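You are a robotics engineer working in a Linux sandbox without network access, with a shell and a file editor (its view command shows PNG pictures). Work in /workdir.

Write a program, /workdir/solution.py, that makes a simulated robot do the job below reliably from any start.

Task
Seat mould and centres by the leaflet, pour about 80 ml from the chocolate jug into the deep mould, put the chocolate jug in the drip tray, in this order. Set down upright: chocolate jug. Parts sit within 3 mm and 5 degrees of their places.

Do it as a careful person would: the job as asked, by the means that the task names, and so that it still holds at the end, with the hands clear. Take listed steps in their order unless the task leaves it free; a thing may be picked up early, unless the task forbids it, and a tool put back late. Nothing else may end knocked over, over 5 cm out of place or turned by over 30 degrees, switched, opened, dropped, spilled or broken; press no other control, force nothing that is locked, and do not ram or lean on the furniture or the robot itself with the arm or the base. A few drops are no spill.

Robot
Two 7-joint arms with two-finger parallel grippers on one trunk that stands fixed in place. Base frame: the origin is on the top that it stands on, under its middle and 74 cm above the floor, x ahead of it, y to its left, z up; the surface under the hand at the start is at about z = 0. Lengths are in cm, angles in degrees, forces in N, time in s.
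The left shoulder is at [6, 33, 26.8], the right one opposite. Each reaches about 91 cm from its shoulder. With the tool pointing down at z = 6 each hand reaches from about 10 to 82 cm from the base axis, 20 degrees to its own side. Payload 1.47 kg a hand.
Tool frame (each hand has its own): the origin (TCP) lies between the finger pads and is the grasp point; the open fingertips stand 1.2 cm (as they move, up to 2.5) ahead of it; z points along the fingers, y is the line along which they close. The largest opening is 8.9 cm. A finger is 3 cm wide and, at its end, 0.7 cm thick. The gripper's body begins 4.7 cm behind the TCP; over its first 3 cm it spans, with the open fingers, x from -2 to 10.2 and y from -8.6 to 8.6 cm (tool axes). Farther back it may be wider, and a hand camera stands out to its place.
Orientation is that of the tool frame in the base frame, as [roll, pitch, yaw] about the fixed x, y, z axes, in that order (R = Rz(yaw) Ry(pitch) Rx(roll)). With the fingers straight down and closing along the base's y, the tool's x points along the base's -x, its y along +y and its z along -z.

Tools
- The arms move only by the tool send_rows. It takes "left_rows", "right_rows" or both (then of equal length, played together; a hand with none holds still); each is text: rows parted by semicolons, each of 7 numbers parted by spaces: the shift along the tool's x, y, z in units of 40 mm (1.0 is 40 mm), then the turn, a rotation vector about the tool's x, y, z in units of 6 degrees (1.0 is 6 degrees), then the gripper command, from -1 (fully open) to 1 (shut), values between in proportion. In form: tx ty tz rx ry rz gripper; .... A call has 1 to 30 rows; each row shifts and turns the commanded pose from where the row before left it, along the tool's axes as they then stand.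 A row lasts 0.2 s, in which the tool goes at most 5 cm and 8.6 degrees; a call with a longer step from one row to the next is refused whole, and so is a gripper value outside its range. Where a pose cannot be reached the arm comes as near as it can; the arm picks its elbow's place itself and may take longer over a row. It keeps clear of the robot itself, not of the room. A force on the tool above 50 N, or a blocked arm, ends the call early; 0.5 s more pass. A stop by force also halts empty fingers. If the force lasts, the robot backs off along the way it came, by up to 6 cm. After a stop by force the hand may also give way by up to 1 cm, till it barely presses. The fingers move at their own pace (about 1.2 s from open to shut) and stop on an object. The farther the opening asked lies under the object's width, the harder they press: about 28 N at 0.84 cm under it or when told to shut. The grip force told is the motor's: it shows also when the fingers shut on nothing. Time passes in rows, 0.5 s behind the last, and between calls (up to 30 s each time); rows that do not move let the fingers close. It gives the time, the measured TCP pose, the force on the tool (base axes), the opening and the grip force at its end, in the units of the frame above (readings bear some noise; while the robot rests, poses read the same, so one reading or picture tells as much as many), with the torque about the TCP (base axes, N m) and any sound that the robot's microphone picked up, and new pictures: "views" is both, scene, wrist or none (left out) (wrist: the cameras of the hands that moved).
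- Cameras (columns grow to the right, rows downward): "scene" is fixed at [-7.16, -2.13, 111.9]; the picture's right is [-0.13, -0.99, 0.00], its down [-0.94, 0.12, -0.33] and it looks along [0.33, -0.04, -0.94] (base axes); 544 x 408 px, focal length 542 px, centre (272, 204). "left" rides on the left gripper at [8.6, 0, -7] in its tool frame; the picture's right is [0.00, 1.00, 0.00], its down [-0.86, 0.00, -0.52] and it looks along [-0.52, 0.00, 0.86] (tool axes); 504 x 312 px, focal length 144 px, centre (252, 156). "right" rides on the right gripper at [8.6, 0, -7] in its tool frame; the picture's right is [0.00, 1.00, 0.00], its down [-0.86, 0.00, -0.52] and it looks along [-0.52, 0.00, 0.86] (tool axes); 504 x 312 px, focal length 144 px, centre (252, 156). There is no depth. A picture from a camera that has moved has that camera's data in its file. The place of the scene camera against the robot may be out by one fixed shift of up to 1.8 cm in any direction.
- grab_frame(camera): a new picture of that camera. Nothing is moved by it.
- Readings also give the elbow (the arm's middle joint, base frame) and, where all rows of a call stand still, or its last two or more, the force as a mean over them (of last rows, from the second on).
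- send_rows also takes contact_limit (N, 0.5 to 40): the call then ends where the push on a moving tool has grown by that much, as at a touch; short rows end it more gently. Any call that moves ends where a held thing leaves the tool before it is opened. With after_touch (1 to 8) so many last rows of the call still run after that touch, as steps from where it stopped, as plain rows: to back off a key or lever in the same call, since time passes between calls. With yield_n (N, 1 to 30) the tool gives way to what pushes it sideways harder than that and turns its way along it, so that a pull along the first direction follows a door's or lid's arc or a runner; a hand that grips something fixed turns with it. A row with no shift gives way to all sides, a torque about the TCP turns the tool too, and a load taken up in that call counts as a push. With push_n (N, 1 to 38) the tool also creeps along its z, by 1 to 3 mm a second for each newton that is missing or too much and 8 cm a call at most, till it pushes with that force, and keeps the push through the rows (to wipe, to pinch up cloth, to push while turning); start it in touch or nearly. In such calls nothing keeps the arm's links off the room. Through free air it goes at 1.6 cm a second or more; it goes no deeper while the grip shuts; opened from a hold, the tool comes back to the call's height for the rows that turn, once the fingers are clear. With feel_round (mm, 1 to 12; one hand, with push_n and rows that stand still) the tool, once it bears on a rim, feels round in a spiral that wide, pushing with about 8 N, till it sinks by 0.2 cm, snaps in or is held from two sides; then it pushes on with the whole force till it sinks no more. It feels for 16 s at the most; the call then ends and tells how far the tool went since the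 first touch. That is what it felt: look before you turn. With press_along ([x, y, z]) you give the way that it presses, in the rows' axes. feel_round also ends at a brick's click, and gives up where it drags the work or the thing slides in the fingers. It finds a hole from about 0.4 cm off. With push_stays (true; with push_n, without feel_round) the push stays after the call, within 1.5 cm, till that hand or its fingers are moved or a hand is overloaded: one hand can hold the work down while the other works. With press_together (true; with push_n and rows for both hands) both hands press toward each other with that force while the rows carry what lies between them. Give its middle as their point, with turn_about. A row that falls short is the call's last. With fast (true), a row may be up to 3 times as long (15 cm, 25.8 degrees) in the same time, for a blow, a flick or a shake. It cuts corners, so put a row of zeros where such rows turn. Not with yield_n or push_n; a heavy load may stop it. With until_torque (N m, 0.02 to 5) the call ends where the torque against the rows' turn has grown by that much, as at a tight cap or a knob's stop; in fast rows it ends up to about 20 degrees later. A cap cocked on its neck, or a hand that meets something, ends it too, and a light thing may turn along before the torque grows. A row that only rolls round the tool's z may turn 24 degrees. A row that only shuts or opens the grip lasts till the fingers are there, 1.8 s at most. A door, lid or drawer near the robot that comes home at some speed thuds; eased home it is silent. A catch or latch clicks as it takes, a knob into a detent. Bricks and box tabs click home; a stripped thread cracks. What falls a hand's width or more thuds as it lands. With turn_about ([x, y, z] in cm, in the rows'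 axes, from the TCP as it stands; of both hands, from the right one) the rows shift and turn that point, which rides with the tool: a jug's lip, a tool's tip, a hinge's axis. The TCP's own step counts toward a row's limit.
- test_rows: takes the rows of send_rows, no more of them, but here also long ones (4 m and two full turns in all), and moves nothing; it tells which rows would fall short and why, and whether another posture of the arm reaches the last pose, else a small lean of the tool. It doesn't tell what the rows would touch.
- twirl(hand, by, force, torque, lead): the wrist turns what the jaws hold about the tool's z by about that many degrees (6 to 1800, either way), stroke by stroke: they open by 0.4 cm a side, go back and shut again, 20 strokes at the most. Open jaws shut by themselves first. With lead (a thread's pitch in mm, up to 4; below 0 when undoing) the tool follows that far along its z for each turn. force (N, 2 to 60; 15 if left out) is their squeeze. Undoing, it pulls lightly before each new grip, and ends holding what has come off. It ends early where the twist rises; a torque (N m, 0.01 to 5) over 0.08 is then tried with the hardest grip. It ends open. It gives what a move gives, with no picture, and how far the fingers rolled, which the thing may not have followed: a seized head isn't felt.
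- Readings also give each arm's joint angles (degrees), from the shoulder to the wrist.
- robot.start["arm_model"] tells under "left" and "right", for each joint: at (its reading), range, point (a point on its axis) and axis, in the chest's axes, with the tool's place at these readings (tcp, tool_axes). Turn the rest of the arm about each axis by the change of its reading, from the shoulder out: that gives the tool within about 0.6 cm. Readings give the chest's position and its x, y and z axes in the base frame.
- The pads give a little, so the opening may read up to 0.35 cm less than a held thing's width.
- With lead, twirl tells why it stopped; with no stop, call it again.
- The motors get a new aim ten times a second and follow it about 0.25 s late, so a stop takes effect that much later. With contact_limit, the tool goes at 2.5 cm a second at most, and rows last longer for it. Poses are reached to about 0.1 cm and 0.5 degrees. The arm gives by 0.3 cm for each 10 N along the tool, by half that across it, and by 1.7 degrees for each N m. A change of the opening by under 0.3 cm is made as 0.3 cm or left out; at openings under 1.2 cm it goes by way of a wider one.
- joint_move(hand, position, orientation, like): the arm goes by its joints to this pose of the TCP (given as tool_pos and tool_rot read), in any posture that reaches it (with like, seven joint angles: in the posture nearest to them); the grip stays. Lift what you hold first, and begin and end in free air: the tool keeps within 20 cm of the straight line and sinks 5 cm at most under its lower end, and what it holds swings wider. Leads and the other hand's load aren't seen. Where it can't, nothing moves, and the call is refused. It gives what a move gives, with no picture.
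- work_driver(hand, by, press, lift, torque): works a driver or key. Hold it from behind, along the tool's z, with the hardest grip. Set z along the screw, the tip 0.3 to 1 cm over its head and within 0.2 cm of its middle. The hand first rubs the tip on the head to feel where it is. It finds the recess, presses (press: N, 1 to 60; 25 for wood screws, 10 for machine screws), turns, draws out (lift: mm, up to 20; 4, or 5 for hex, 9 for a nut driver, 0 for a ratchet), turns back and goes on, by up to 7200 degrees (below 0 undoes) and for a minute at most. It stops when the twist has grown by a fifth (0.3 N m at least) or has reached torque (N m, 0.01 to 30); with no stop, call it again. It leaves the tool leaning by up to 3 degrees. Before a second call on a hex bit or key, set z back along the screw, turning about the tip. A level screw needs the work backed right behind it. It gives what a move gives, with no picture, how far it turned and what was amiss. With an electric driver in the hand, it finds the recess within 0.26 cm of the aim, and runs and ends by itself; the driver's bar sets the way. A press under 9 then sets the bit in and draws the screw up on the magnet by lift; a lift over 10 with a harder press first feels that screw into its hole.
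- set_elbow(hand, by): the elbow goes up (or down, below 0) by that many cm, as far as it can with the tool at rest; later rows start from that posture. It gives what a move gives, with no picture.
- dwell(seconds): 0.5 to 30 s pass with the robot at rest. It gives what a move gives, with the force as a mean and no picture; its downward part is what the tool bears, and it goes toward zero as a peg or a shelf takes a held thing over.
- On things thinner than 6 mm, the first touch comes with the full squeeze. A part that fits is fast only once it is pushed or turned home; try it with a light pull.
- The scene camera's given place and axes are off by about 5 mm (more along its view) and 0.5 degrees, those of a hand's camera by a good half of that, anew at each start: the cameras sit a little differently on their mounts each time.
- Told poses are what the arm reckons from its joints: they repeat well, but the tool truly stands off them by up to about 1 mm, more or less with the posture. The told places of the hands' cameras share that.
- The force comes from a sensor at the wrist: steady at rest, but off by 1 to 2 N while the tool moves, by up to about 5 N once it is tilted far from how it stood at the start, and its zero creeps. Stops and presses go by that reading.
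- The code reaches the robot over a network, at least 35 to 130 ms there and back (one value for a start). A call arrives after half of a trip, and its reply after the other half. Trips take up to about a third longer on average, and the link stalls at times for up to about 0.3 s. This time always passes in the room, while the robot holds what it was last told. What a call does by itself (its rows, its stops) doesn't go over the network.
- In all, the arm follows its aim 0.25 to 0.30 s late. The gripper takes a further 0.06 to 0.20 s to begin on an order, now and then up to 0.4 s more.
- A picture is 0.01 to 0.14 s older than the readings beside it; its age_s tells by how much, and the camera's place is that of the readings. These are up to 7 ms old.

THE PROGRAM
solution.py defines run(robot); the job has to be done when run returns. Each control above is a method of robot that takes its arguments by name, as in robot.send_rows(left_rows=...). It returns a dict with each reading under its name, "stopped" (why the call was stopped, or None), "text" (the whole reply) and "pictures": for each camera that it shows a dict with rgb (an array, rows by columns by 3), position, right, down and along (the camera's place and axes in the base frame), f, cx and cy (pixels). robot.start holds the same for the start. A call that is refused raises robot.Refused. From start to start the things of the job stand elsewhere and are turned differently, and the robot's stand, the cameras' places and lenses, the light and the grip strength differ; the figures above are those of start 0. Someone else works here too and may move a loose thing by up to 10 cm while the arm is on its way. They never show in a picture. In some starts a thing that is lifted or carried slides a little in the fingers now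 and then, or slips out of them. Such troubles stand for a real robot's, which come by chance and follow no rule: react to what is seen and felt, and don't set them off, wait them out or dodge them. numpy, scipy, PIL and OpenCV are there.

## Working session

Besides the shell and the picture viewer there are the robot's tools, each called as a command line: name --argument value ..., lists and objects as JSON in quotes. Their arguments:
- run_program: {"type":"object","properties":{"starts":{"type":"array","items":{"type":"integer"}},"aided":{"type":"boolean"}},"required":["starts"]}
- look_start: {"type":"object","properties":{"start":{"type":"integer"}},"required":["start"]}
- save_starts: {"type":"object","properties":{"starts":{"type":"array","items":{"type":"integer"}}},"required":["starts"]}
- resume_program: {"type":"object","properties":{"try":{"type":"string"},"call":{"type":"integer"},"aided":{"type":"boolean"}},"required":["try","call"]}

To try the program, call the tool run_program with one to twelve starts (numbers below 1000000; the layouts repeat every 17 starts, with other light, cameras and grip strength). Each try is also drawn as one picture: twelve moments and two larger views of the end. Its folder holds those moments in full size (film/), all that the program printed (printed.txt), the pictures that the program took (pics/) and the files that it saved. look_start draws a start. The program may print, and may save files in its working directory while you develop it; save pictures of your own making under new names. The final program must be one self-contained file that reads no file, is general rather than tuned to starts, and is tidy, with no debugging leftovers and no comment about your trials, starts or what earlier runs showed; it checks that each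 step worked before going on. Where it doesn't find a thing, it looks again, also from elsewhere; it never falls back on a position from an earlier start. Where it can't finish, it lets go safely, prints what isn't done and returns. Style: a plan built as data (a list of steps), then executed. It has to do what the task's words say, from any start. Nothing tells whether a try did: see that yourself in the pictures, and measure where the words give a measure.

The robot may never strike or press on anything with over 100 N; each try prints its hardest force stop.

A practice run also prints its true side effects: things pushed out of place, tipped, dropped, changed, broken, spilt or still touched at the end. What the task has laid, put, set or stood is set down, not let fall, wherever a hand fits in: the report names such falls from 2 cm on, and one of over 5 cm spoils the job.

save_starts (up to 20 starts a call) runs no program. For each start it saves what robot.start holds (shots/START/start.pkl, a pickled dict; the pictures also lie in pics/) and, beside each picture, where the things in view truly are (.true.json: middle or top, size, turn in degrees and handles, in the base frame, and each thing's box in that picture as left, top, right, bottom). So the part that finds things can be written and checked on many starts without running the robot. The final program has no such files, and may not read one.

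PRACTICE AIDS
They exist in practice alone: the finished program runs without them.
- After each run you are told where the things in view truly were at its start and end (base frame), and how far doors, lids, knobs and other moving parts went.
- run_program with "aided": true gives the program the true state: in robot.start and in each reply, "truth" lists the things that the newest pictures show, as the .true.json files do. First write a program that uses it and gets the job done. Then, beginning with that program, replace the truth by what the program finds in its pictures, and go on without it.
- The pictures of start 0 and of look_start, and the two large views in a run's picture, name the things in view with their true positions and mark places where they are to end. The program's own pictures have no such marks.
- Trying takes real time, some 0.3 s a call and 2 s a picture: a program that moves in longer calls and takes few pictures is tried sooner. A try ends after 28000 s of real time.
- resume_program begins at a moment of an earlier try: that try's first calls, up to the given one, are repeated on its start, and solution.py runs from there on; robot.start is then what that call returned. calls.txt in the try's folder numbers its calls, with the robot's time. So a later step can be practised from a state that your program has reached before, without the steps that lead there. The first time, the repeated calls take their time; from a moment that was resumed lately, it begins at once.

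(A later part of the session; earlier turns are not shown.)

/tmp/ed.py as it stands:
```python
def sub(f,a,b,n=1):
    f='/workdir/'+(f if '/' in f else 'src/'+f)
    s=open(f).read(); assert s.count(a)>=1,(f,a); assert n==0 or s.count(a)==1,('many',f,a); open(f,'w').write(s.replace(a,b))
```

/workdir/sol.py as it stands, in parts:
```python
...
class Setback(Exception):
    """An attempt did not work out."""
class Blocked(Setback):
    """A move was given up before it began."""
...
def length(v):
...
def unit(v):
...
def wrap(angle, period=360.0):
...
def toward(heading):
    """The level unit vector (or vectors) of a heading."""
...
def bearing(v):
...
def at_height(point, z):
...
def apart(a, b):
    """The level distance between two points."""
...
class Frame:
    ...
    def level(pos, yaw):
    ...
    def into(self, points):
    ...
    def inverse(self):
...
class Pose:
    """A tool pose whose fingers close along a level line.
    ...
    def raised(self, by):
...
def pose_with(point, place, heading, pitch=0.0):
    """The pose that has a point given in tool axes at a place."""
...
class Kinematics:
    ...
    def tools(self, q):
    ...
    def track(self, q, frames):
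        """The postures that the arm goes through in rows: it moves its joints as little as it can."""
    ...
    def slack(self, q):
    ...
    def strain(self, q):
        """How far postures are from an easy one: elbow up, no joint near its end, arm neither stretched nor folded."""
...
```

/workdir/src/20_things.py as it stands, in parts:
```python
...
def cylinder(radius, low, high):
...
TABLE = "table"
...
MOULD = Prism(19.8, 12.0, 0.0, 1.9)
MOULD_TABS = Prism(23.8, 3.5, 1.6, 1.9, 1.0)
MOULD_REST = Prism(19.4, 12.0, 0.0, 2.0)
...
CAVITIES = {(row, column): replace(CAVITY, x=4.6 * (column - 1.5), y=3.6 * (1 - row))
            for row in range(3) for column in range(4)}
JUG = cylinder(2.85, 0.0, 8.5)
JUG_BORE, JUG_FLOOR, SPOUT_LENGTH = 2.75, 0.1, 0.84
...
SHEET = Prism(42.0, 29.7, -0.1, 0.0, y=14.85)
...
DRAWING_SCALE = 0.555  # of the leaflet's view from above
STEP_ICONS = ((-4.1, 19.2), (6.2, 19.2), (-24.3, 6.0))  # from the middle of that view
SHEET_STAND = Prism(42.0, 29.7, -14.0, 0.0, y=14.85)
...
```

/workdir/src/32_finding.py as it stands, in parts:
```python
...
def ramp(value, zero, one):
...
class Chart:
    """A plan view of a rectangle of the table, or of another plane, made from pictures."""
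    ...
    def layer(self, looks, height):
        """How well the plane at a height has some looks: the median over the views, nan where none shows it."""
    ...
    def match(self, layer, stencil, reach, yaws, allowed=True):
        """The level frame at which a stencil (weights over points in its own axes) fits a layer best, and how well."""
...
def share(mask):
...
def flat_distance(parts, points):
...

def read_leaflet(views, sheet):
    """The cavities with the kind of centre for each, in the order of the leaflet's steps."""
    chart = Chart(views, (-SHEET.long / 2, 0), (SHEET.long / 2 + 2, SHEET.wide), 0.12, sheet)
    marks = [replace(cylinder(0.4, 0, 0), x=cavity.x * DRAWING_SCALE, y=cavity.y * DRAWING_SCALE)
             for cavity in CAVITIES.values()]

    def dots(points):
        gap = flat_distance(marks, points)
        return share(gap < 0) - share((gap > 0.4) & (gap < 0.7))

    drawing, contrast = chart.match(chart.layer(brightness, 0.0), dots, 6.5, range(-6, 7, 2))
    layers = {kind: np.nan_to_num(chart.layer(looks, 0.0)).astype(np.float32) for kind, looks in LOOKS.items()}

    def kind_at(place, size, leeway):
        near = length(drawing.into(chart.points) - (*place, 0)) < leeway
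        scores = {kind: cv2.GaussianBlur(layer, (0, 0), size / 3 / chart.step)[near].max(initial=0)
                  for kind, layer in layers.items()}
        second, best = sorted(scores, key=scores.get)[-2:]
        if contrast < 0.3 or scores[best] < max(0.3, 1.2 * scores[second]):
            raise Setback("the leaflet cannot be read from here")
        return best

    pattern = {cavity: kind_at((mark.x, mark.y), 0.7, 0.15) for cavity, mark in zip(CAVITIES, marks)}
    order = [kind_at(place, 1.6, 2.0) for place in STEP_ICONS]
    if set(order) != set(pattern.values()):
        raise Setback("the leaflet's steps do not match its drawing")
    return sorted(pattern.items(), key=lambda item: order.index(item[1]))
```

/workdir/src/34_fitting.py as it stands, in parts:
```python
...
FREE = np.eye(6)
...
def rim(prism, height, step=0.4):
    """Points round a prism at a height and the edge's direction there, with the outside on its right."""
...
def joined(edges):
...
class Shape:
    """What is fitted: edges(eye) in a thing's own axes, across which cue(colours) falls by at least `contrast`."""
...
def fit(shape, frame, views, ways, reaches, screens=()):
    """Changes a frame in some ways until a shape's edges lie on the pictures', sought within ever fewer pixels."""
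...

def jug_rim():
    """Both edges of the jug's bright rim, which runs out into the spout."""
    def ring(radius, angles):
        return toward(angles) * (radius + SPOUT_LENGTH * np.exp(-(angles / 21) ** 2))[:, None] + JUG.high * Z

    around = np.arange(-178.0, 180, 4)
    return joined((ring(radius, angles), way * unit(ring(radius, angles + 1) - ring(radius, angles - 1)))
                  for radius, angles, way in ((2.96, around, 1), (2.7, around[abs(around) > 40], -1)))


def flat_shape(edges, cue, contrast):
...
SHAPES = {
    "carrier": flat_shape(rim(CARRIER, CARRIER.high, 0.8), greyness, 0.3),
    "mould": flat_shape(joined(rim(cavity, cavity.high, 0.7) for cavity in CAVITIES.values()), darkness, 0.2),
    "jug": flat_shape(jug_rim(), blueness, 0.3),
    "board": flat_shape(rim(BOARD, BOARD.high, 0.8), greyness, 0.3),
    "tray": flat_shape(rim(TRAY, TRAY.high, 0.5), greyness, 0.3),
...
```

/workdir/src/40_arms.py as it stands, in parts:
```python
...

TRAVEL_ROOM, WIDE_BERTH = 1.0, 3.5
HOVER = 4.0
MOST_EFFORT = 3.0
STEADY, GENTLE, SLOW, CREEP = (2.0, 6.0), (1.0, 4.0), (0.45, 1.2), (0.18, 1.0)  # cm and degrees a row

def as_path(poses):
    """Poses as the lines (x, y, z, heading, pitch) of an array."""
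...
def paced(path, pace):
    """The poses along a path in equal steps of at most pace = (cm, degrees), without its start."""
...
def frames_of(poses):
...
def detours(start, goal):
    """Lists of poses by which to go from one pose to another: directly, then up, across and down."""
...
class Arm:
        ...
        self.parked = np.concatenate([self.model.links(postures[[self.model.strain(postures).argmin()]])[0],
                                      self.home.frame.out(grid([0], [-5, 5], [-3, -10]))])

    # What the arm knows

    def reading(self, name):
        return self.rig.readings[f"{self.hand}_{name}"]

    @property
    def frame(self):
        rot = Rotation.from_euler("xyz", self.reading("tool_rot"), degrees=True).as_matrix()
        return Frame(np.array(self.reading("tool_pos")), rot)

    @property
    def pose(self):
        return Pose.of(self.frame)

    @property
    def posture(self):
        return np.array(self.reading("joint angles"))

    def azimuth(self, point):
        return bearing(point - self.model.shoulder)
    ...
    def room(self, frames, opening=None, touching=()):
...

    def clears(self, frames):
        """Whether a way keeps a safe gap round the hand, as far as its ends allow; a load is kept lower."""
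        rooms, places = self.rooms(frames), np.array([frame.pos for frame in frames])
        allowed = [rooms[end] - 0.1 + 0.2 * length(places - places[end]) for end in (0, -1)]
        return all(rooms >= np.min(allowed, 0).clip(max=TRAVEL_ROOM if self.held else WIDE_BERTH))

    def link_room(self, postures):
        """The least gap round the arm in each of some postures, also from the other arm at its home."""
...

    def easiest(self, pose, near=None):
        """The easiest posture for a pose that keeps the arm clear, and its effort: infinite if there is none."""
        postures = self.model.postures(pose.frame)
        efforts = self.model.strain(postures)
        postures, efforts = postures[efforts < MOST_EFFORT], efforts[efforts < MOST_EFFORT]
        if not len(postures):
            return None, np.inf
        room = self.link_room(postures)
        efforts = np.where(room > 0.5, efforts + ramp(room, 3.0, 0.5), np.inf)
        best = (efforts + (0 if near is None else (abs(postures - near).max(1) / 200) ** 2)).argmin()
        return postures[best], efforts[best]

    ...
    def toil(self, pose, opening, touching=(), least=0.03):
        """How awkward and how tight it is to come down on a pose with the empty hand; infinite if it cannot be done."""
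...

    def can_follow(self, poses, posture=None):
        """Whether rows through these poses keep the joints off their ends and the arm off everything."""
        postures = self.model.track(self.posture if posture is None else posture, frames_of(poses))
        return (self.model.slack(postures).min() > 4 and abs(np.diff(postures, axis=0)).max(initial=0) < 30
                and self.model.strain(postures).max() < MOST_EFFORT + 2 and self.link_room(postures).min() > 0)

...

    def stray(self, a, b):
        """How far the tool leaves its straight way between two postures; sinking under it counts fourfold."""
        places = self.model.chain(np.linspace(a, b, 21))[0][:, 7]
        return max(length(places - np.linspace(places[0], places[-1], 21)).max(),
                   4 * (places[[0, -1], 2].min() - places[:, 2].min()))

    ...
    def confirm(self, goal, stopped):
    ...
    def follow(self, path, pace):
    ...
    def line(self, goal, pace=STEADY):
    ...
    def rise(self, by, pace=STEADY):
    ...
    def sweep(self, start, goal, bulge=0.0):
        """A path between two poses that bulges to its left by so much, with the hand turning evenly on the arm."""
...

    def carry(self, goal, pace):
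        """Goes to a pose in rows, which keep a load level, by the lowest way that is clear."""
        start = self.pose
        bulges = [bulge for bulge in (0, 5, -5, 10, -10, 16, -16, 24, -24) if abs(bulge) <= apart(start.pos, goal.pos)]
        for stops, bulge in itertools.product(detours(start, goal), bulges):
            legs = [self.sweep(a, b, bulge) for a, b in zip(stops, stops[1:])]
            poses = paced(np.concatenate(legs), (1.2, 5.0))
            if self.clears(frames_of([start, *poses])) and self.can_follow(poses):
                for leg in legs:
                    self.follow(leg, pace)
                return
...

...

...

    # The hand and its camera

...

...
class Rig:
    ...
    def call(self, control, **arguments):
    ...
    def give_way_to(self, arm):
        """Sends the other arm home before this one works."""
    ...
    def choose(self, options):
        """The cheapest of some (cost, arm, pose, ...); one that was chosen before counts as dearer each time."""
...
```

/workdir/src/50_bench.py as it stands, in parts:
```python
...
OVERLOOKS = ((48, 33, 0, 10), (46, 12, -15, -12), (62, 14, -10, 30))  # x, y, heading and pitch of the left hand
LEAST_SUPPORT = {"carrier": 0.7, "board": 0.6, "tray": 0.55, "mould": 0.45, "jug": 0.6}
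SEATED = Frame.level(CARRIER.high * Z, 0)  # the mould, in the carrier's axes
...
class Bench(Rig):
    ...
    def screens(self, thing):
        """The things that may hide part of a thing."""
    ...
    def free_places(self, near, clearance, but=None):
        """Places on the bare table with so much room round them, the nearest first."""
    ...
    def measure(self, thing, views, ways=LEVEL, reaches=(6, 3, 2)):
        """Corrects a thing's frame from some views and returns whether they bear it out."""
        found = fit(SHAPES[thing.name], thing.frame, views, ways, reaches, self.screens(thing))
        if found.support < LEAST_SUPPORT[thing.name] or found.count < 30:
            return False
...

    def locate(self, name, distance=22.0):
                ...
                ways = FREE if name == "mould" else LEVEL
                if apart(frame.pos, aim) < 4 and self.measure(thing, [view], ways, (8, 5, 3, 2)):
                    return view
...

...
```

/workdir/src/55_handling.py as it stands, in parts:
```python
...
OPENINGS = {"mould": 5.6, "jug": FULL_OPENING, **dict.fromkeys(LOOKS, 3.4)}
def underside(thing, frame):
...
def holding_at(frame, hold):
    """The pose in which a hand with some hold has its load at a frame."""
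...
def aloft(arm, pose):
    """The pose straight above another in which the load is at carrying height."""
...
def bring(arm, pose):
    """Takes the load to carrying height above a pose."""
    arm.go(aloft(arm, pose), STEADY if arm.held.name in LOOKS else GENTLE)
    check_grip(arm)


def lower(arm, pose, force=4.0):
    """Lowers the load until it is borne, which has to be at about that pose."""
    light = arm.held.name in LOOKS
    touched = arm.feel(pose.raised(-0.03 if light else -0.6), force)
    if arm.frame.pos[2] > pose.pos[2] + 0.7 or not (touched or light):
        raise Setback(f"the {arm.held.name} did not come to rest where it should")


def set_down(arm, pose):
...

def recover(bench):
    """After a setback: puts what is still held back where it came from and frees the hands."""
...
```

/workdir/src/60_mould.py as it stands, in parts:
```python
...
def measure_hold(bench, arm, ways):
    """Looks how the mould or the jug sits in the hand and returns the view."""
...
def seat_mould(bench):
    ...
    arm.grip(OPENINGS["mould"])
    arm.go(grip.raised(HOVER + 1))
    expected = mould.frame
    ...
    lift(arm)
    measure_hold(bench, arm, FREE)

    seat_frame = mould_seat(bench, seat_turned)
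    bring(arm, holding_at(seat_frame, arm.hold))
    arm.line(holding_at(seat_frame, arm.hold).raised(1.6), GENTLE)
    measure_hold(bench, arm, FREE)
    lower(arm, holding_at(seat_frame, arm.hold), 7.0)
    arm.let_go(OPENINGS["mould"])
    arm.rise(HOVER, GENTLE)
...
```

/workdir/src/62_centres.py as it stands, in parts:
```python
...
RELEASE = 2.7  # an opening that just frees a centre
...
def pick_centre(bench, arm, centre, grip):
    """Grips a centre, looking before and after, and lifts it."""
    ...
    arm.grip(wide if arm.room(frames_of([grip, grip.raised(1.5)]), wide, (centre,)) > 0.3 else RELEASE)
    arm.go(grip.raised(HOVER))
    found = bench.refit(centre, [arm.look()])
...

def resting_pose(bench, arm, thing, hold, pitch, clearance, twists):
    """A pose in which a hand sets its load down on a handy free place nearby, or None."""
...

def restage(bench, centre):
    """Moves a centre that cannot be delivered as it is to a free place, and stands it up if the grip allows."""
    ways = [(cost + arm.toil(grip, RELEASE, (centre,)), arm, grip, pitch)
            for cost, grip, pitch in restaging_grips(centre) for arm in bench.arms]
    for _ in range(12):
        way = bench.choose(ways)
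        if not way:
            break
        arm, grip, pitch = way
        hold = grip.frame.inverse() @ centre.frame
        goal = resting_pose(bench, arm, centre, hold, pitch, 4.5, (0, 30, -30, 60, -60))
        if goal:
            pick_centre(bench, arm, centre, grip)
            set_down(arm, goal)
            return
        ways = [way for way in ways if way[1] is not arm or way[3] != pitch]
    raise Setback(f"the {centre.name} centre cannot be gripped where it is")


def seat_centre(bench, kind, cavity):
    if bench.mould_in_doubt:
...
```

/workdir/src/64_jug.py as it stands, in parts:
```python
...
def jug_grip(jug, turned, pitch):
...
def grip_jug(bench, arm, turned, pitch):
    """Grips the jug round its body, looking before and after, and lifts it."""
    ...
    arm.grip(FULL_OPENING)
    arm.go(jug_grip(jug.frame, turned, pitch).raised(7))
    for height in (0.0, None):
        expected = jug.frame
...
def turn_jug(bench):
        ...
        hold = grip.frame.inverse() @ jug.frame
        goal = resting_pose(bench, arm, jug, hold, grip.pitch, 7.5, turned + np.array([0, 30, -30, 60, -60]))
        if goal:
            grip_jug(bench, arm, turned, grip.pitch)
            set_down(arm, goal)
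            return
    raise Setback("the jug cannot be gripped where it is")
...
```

```bash
cd /workdir && cp -r src /tmp/src_026 && ./py - <<'E'
from ed import sub
import re
# ---- leaflet
s=open('/workdir/src/32_finding.py').read()
i=s.index('def read_leaflet')
s=s[:i]+'''def redness(colours):
    return np.log((colours[..., 0] + 0.02) / (colours[..., 1] + 0.02))


def yellowness(colours):
    return np.log((colours[..., 1] + 0.02) / (colours[..., 2] + 0.02))


PRINTED_HUES = {"marshmallow": -13, "biscuit": 59, "marzipan": 110}  # bearings of (redness, yellowness) from the paper's


def read_leaflet(views, sheet):
    """The cavities with the kind of centre for each, in the order of the leaflet's steps."""
    chart = Chart(views, (-SHEET.long / 2 - 3, 0), (SHEET.long / 2 + 3, SHEET.wide), 0.12, sheet)
    marks = [replace(cylinder(0.4, 0, 0), x=cavity.x * DRAWING_SCALE, y=cavity.y * DRAWING_SCALE)
             for cavity in CAVITIES.values()]

    def dots(points):
        gap = flat_distance(marks, points)
        return share(gap < 0) - share((gap > 0.4) & (gap < 0.7))

    drawing, contrast = chart.match(chart.layer(brightness, 0.0), dots, 6.5, range(-6, 7, 2))
    if contrast < 0.3:
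        raise Setback("the leaflet's drawing does not show")
    colours = np.stack([chart.layer(cue, 0.0) for cue in (redness, yellowness)], -1)
    colours = np.nan_to_num(colours - np.nanmedian(colours, (0, 1))).astype(np.float32)

    def kind_at(place, size, leeway):
        near = length(drawing.into(chart.points) - (*place, 0)) < leeway
        colour = max(cv2.GaussianBlur(colours, (0, 0), size / 3 / chart.step)[near], key=length, default=np.zeros(2))
        for kind, hue in PRINTED_HUES.items():
            if length(colour) > 0.15 and abs(wrap(bearing(colour) - hue)) < 24:
                return kind
        raise Setback("the leaflet cannot be read from here")

    pattern = {cavity: kind_at((mark.x, mark.y), 0.7, 0.15) for cavity, mark in zip(CAVITIES, marks)}
    order = [kind_at(place, 1.6, 1.2) for place in STEP_ICONS]
    if set(order) != set(pattern.values()):
        raise Setback("the leaflet's steps do not match its drawing")
    return sorted(pattern.items(), key=lambda item: order.index(item[1]))
'''
open('/workdir/src/32_finding.py','w').write(s)
sub('20_things.py','((-4.1, 19.2), (6.2, 19.2), (-24.3, 6.0))','((-3.9, 19.4), (6.1, 19.6), (-24.1, 6.3))')
sub('20_things.py','''MOULD_TABS =''','''MOULD_SQUASH = 0.86  # its width in a firm grip, as a share
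MOULD_TABS =''')
# ---- shapes
sub('34_fitting.py','''def jug_rim():
    """Both edges of the jug's bright rim, which runs out into the spout."""
    def ring(radius, angles):
        return toward(angles) * (radius + SPOUT_LENGTH * np.exp(-(angles / 21) ** 2))[:, None] + JUG.high * Z

    around = np.arange(-178.0, 180, 4)
    return joined((ring(radius, angles), way * unit(ring(radius, angles + 1) - ring(radius, angles - 1)))
                  for radius, angles, way in ((2.96, around, 1), (2.7, around[abs(around) > 40], -1)))
''','''def jug_rim(eye):
    """Both edges of the jug's bright rim, which runs out into the spout and looks wider from afar."""
    def ring(way, angles):
        radius = 2.83 + way * 0.0085 * length(eye - JUG.high * Z) + SPOUT_LENGTH * np.exp(-(angles / 21) ** 2)
        return toward(angles) * radius[:, None] + JUG.high * Z

    around = np.arange(-178.0, 180, 4)
    return joined((ring(way, angles), way * unit(ring(way, angles + 1) - ring(way, angles - 1)))
                  for way, angles in ((1, around), (-1, around[abs(around) > 40])))


def cavity_rims(squash=1.0):
    points, directions = joined(rim(cavity, cavity.high, 0.7) for cavity in CAVITIES.values())
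    return points * (1, squash, 1), directions
''')
sub('34_fitting.py','''    "mould": flat_shape(joined(rim(cavity, cavity.high, 0.7) for cavity in CAVITIES.values()), darkness, 0.2),
    "jug": flat_shape(jug_rim(), blueness, 0.3),
''','''    "mould": flat_shape(cavity_rims(), darkness, 0.2),
    "held mould": flat_shape(cavity_rims(MOULD_SQUASH), darkness, 0.2),
    "jug": Shape(jug_rim, blueness, 0.3),
''')
sub('50_bench.py','"mould": 0.45, "jug": 0.6}','"mould": 0.5, "jug": 0.5}')
sub('50_bench.py','''        found = fit(SHAPES[thing.name], thing.frame, views, ways, reaches, self.screens(thing))
''','''        squashed = thing.name == "mould" and any(arm.held is thing for arm in self.arms)
        shape = SHAPES["held mould" if squashed else thing.name]
        found = fit(shape, thing.frame, views, ways, reaches, self.screens(thing))
''')

# ---- arms
f='40_arms.py'
sub(f,'''TRAVEL_ROOM, WIDE_BERTH = 1.0, 3.5
''','''TRAVEL_ROOM, WIDE_BERTH = 1.0, 3.5  # the least gap round a moving hand, and the gap that an empty one tries to keep
LINK_ROOM = 0.8
''')
sub(f,'''    def clears(self, frames):
        """Whether a way keeps a safe gap round the hand, as far as its ends allow; a load is kept lower."""
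''','''    @property
    def berth(self):
        return TRAVEL_ROOM if self.held else WIDE_BERTH

    def clears(self, frames, berth):
        """Whether a way keeps a gap round the hand, as far as its ends allow."""
''')
sub(f,'''.clip(max=TRAVEL_ROOM if self.held else WIDE_BERTH))''','''.clip(max=berth))''')
sub(f,'''    def easiest(self, pose, near=None):''','''    def links_clear(self, postures):
        """Whether the arm keeps its distance through some postures, as far as the first allows."""
        rooms = self.link_room(postures)
        return rooms.min() > min(LINK_ROOM, rooms[0] - 0.1)

    def easiest(self, pose, near=None):''')
sub(f,'''np.where(room > 0.5, efforts + ramp(room, 3.0, 0.5), np.inf)''','''np.where(room > LINK_ROOM + 0.3, efforts + ramp(room, 4.0, LINK_ROOM), np.inf)''')
s=open('/workdir/src/'+f).read()
a,b=s.index('    def can_follow'),s.index('    def stray')
s=s[:a]+'''    def can_follow(self, poses, posture):
        """Whether rows from a posture through some poses keep the joints off their ends and the arm off everything."""
        postures = np.vstack([posture, self.model.track(posture, frames_of(poses))])
        return (self.model.slack(postures[1:]).min() > 4 and abs(np.diff(postures, axis=0)).max() < 30
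                and self.model.strain(postures[1:]).max() < MOST_EFFORT + 2 and self.links_clear(postures))

    def posture_for(self, pose, then=(), near=None):
        """An easy posture for a pose from which rows can go on through some more; None if there is none."""
        poses = [pose, *paced(as_path([pose, *then]), STEADY)]
        for back in (poses[:1], poses[::-1]):
            posture, effort = self.easiest(back[0], near)
            if effort < np.inf:
                posture = self.model.track(posture, frames_of(back))[-1]
                if self.can_follow(poses, posture):
                    return posture
        return None

    def can_swing(self, a, b, widest, berth):
        """Whether, between two postures, the arm and the hand keep clear and a jug stays level."""
        postures = np.linspace(a, b, int(abs(a - b).max() / 2) + 3)
        frames = self.model.tools(postures)
        if self.held and self.held.name == "jug" and max((frame @ self.hold).tilt for frame in frames) > 20:
            return False
        return (self.stray(a, b) < widest and self.model.slack(b).min() > 4 and self.links_clear(postures)
                and self.clears(frames, berth))

'''+s[b:]
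a,b=s.index('    def carry'),s.index('    # The hand and its camera')
s=s[:a]+'''    def row_way(self, goal, then=(), ceiling=np.inf):
        """The legs of the lowest clear way in rows to a pose, from which they can go on; None if there is none."""
        start = self.pose
        bulges = [bulge for bulge in (0, 5, -5, 10, -10, 16, -16, 24, -24) if abs(bulge) <= apart(start.pos, goal.pos)]
        ways = [stops for stops in detours(start, goal) if max(stop.pos[2] for stop in stops) < ceiling]
        onward = paced(as_path([goal, *then]), STEADY)
        for stops, bulge, late in itertools.product(ways, bulges, range(1 + (abs(goal.pitch - start.pitch) > 30))):
            if late:
                arrival = next(i for i, stop in enumerate(stops) if i and apart(stop.pos, goal.pos) < 0.01)
                stops = [*stops[:arrival], replace(stops[arrival], pitch=start.pitch), *stops[arrival:]]
            legs = [self.sweep(a, b, bulge) for a, b in zip(stops, stops[1:])]
            poses = paced(np.concatenate(legs), (1.2, 5.0))
            if self.clears(frames_of([start, *poses]), self.berth) and self.can_follow(poses + onward, self.posture):
                return legs
        return None

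    # Moving by the joints

    def swing(self, posture):
        """Goes into a posture; a wide swing is made in halves."""
        if self.stray(self.posture, posture) > 16:
            self.swing((self.posture + posture) / 2)
            return self.swing(posture)
        goal = self.model.tools(posture[None])[0]
        orientation = Rotation.from_matrix(goal.rot).as_euler("xyz", degrees=True)
        reply = self.rig.call("joint_move", hand=self.hand, position=goal.pos.tolist(),
                              orientation=orientation.tolist(), like=posture.tolist())
        self.confirm(goal, reply["stopped"])

    def routes(self, goal, then):
        """Lists of postures by which the arm might swing to a pose, the lowest and shortest first."""
        start = self.pose
        *halfway, heading, pitch = self.sweep(start, goal)[12]
        ways = list(detours(start, goal))
        ways += [[start, Pose(at_height(halfway, z), heading, pitch), goal] for z in (15, 25, 37)]
        ways += [[*out, *back[1:]] for out in detours(start, self.home) for back in detours(self.home, goal)]
        for stops in ways:
            postures = [self.posture]
            for stop in stops[1:]:
                postures.append(self.posture_for(stop, then if stop is goal else (), postures[-1]))
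                if postures[-1] is None:
                    break
            else:
                yield postures
                if len(postures) == 2:
                    a, b = postures
                    yield from ([a, a + lift, b + lift, b] for lift in np.outer((15, 30), SHOULDER_UP))

    def joint_way(self, goal, then=()):
        """The postures of a clear way by the joints to a pose, for choice without wide swings; None if there is none."""
        limits = (16, self.berth), (40, self.berth), (40, TRAVEL_ROOM)
        for (widest, berth), routes in zip(limits, itertools.tee(self.routes(goal, then), len(limits))):
            for postures in routes:
                if all(self.can_swing(a, b, widest, berth) for a, b in zip(postures, postures[1:])):
                    return postures[1:]
        return None

    # Getting somewhere

    def travel(self, goal, then=(), pace=STEADY):
        """Goes to a pose in free air: for choice in rows, which keep a load level, or by the joints if there is none."""
        means = [(self.joint_way, self.swing), (self.row_way, lambda leg: self.follow(leg, pace))]
        for plan, move in means[::-1 if self.held else 1]:
            way = plan(goal, then)
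            if way:
                for part in way:
                    move(part)
                return
        raise Blocked(f"the {self.hand} arm finds no clear way to {np.round(goal.pos)}")

    def go(self, goal, then=(), pace=STEADY):
        self.rig.give_way_to(self)
        self.travel(goal, then, pace)

    def withdraw(self):
        """Rises until the hand and its load are in free air."""
        rooms = self.rooms([self.pose.raised(by).frame for by in range(14)])
        height = np.argmax(rooms > min(self.berth + 0.2, rooms.max() - 0.05))
        if height:
            self.rise(height, GENTLE)

    def go_home(self):
        if length(self.frame.pos - self.home.pos) > 1:
            try:
                self.travel(self.home)
            except Blocked:
                self.rise(8)
                self.travel(self.home)

'''+s[b:]
s=s.replace('''HOVER = 4.0
''','''HOVER = 4.0
SHOULDER_UP = -np.eye(7)[1]
''')
open('/workdir/src/'+f,'w').write(s)

# ---- handling
f='55_handling.py'
sub(f,'''arm.go(aloft(arm, pose), STEADY if''','''arm.go(aloft(arm, pose), [pose], STEADY if''')
sub(f,'''def lower(arm, pose, force=4.0):
    """Lowers the load until it is borne, which has to be at about that pose."""''','''def lower(arm, pose, force=4.0, leeway=0.7):
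    """Lowers the load until it is borne, which has to be at about that pose."""''')
sub(f,'pose.pos[2] + 0.7 or','pose.pos[2] + leeway or')
f='60_mould.py'
sub(f,'arm.go(grip.raised(HOVER + 1))','arm.go(grip.raised(HOVER + 1), [grip])')
sub(f,'ways, (8, 5, 3, 2)):','ways, (14, 8, 5, 3, 2)):')
sub(f,'''    arm.line(holding_at(seat_frame, arm.hold).raised(1.6), GENTLE)
    measure_hold(bench, arm, FREE)
    lower(arm, holding_at(seat_frame, arm.hold), 7.0)
''','''    measure_hold(bench, arm, FREE)
    lower(arm, holding_at(seat_frame, arm.hold), 7.0, 1.1)
''')
f='62_centres.py'
sub(f,'arm.go(grip.raised(HOVER))','arm.go(grip.raised(HOVER), [grip])')
s=open('/workdir/src/'+f).read()
a,b=s.index('def resting_pose'),s.index('def seat_centre')
s=s[:a]+'''def restage(bench, centre):
    """Moves a centre that cannot be delivered as it is to a free place, and stands it up if the grip allows."""
    ways = [(cost + arm.toil(grip, RELEASE, (centre,)), arm, grip, pitch)
            for cost, grip, pitch in restaging_grips(centre) for arm in bench.arms]
    for _ in range(12):
        way = bench.choose(ways)
        if not way:
            break
        arm, grip, pitch = way
        hold = grip.frame.inverse() @ centre.frame
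        goals = resting_poses(bench, arm, centre, hold, pitch, 4.5, (0, 25, -25))
        if goals:
            pick_centre(bench, arm, centre, grip)
            set_down(arm, handiest(arm, goals))
            return
        ways = [way for way in ways if way[1] is not arm or way[3] != pitch]
    raise Setback(f"the {centre.name} centre cannot be gripped where it is")


'''+s[b:]
open('/workdir/src/'+f,'w').write(s)
sub('55_handling.py','''def recover(bench):''','''def resting_poses(bench, arm, thing, hold, pitch, clearance, twists):
    """A few poses in which a hand could set a thing down on a handy free place, the nearest first."""
    places = [place for place in bench.free_places(thing.frame.pos, clearance, thing)
              if 32 < apart(place, arm.model.shoulder) < 62]
    poses = (pose_with(hold.pos, place, arm.azimuth(place) + twist, pitch)
             for place, twist in itertools.product(places[:90:3], twists))
    poses = (pose.raised(-underside(thing, pose.frame @ hold)) for pose in poses)
    opening = OPENINGS[thing.name]
    return list(itertools.islice((pose for pose in poses if arm.room([pose.frame], opening, (thing, TABLE)) > TRAVEL_ROOM
                                  and arm.toil(pose, opening, (thing,)) < 2.8), 16))


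def handiest(arm, poses):
    """The first of some poses to which the load can be carried without going high."""
    low = (pose for ceiling in (11, 16) for pose in poses if arm.row_way(aloft(arm, pose), [pose], ceiling))
    return next(low, poses[0])


def recover(bench):''')
f='64_jug.py'
sub(f,'''    arm.go(jug_grip(jug.frame, turned, pitch).raised(7))
''','''    grip = jug_grip(jug.frame, turned, pitch)
    arm.go(grip.raised(7), [grip])
''')
sub(f,'''        goal = resting_pose(bench, arm, jug, hold, grip.pitch, 7.5, turned + np.array([0, 30, -30, 60, -60]))
        if goal:
            grip_jug(bench, arm, turned, grip.pitch)
            set_down(arm, goal)
''','''        goals = resting_poses(bench, arm, jug, hold, grip.pitch, 7.5, turned + np.array([0, 30, -30]))
        if goals:
            grip_jug(bench, arm, turned, grip.pitch)
            set_down(arm, handiest(arm, goals))
''')
E
grep -n "can_follow\|\.carry\|\.travel\|\.go(" src/*.py | grep -v "^src/40"
```

```text
src/50_bench.py:59:                    arm.go(Pose(np.array([x, side * y, arm.home.pos[2]]), side * heading, pitch))
src/55_handling.py:33:    arm.go(aloft(arm, pose), [pose], STEADY if arm.held.name in LOOKS else GENTLE)
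src/60_mould.py:58:    arm.go(grip.raised(HOVER + 1), [grip])
src/62_centres.py:50:    arm.go(grip.raised(HOVER), [grip])
src/64_jug.py:43:            if effort < np.inf and arm.can_follow(paced(as_path(poses), STEADY), posture):
src/64_jug.py:67:    arm.go(grip.raised(7), [grip])
src/64_jug.py:142:    arm.go(upright, GENTLE)
```

```bash
cd /workdir; wc -l src/*.py; cat build.sh
```

```text
   26 src/00_head.py
  236 src/10_geometry.py
  126 src/20_things.py
   78 src/30_views.py
  224 src/32_finding.py
  197 src/34_fitting.py
  423 src/40_arms.py
  249 src/50_bench.py
   86 src/55_handling.py
   78 src/60_mould.py
  197 src/62_centres.py
  192 src/64_jug.py
   57 src/90_plan.py
 2169 total
#!/bin/bash
cd /workdir
python3 - "$@" <<'P'
import sys,glob
parts=[open(f).read().strip('\n') for f in sorted(glob.glob('src/*.py'))]
open('sol.py','w').write('\n\n\n'.join(parts)+'\n')
parts+=[open(f).read().strip('\n') for f in sys.argv[1:]]
open('solution.py','w').write('\n\n\n'.join(parts)+'\n')
P
python3 -m py_compile solution.py
```

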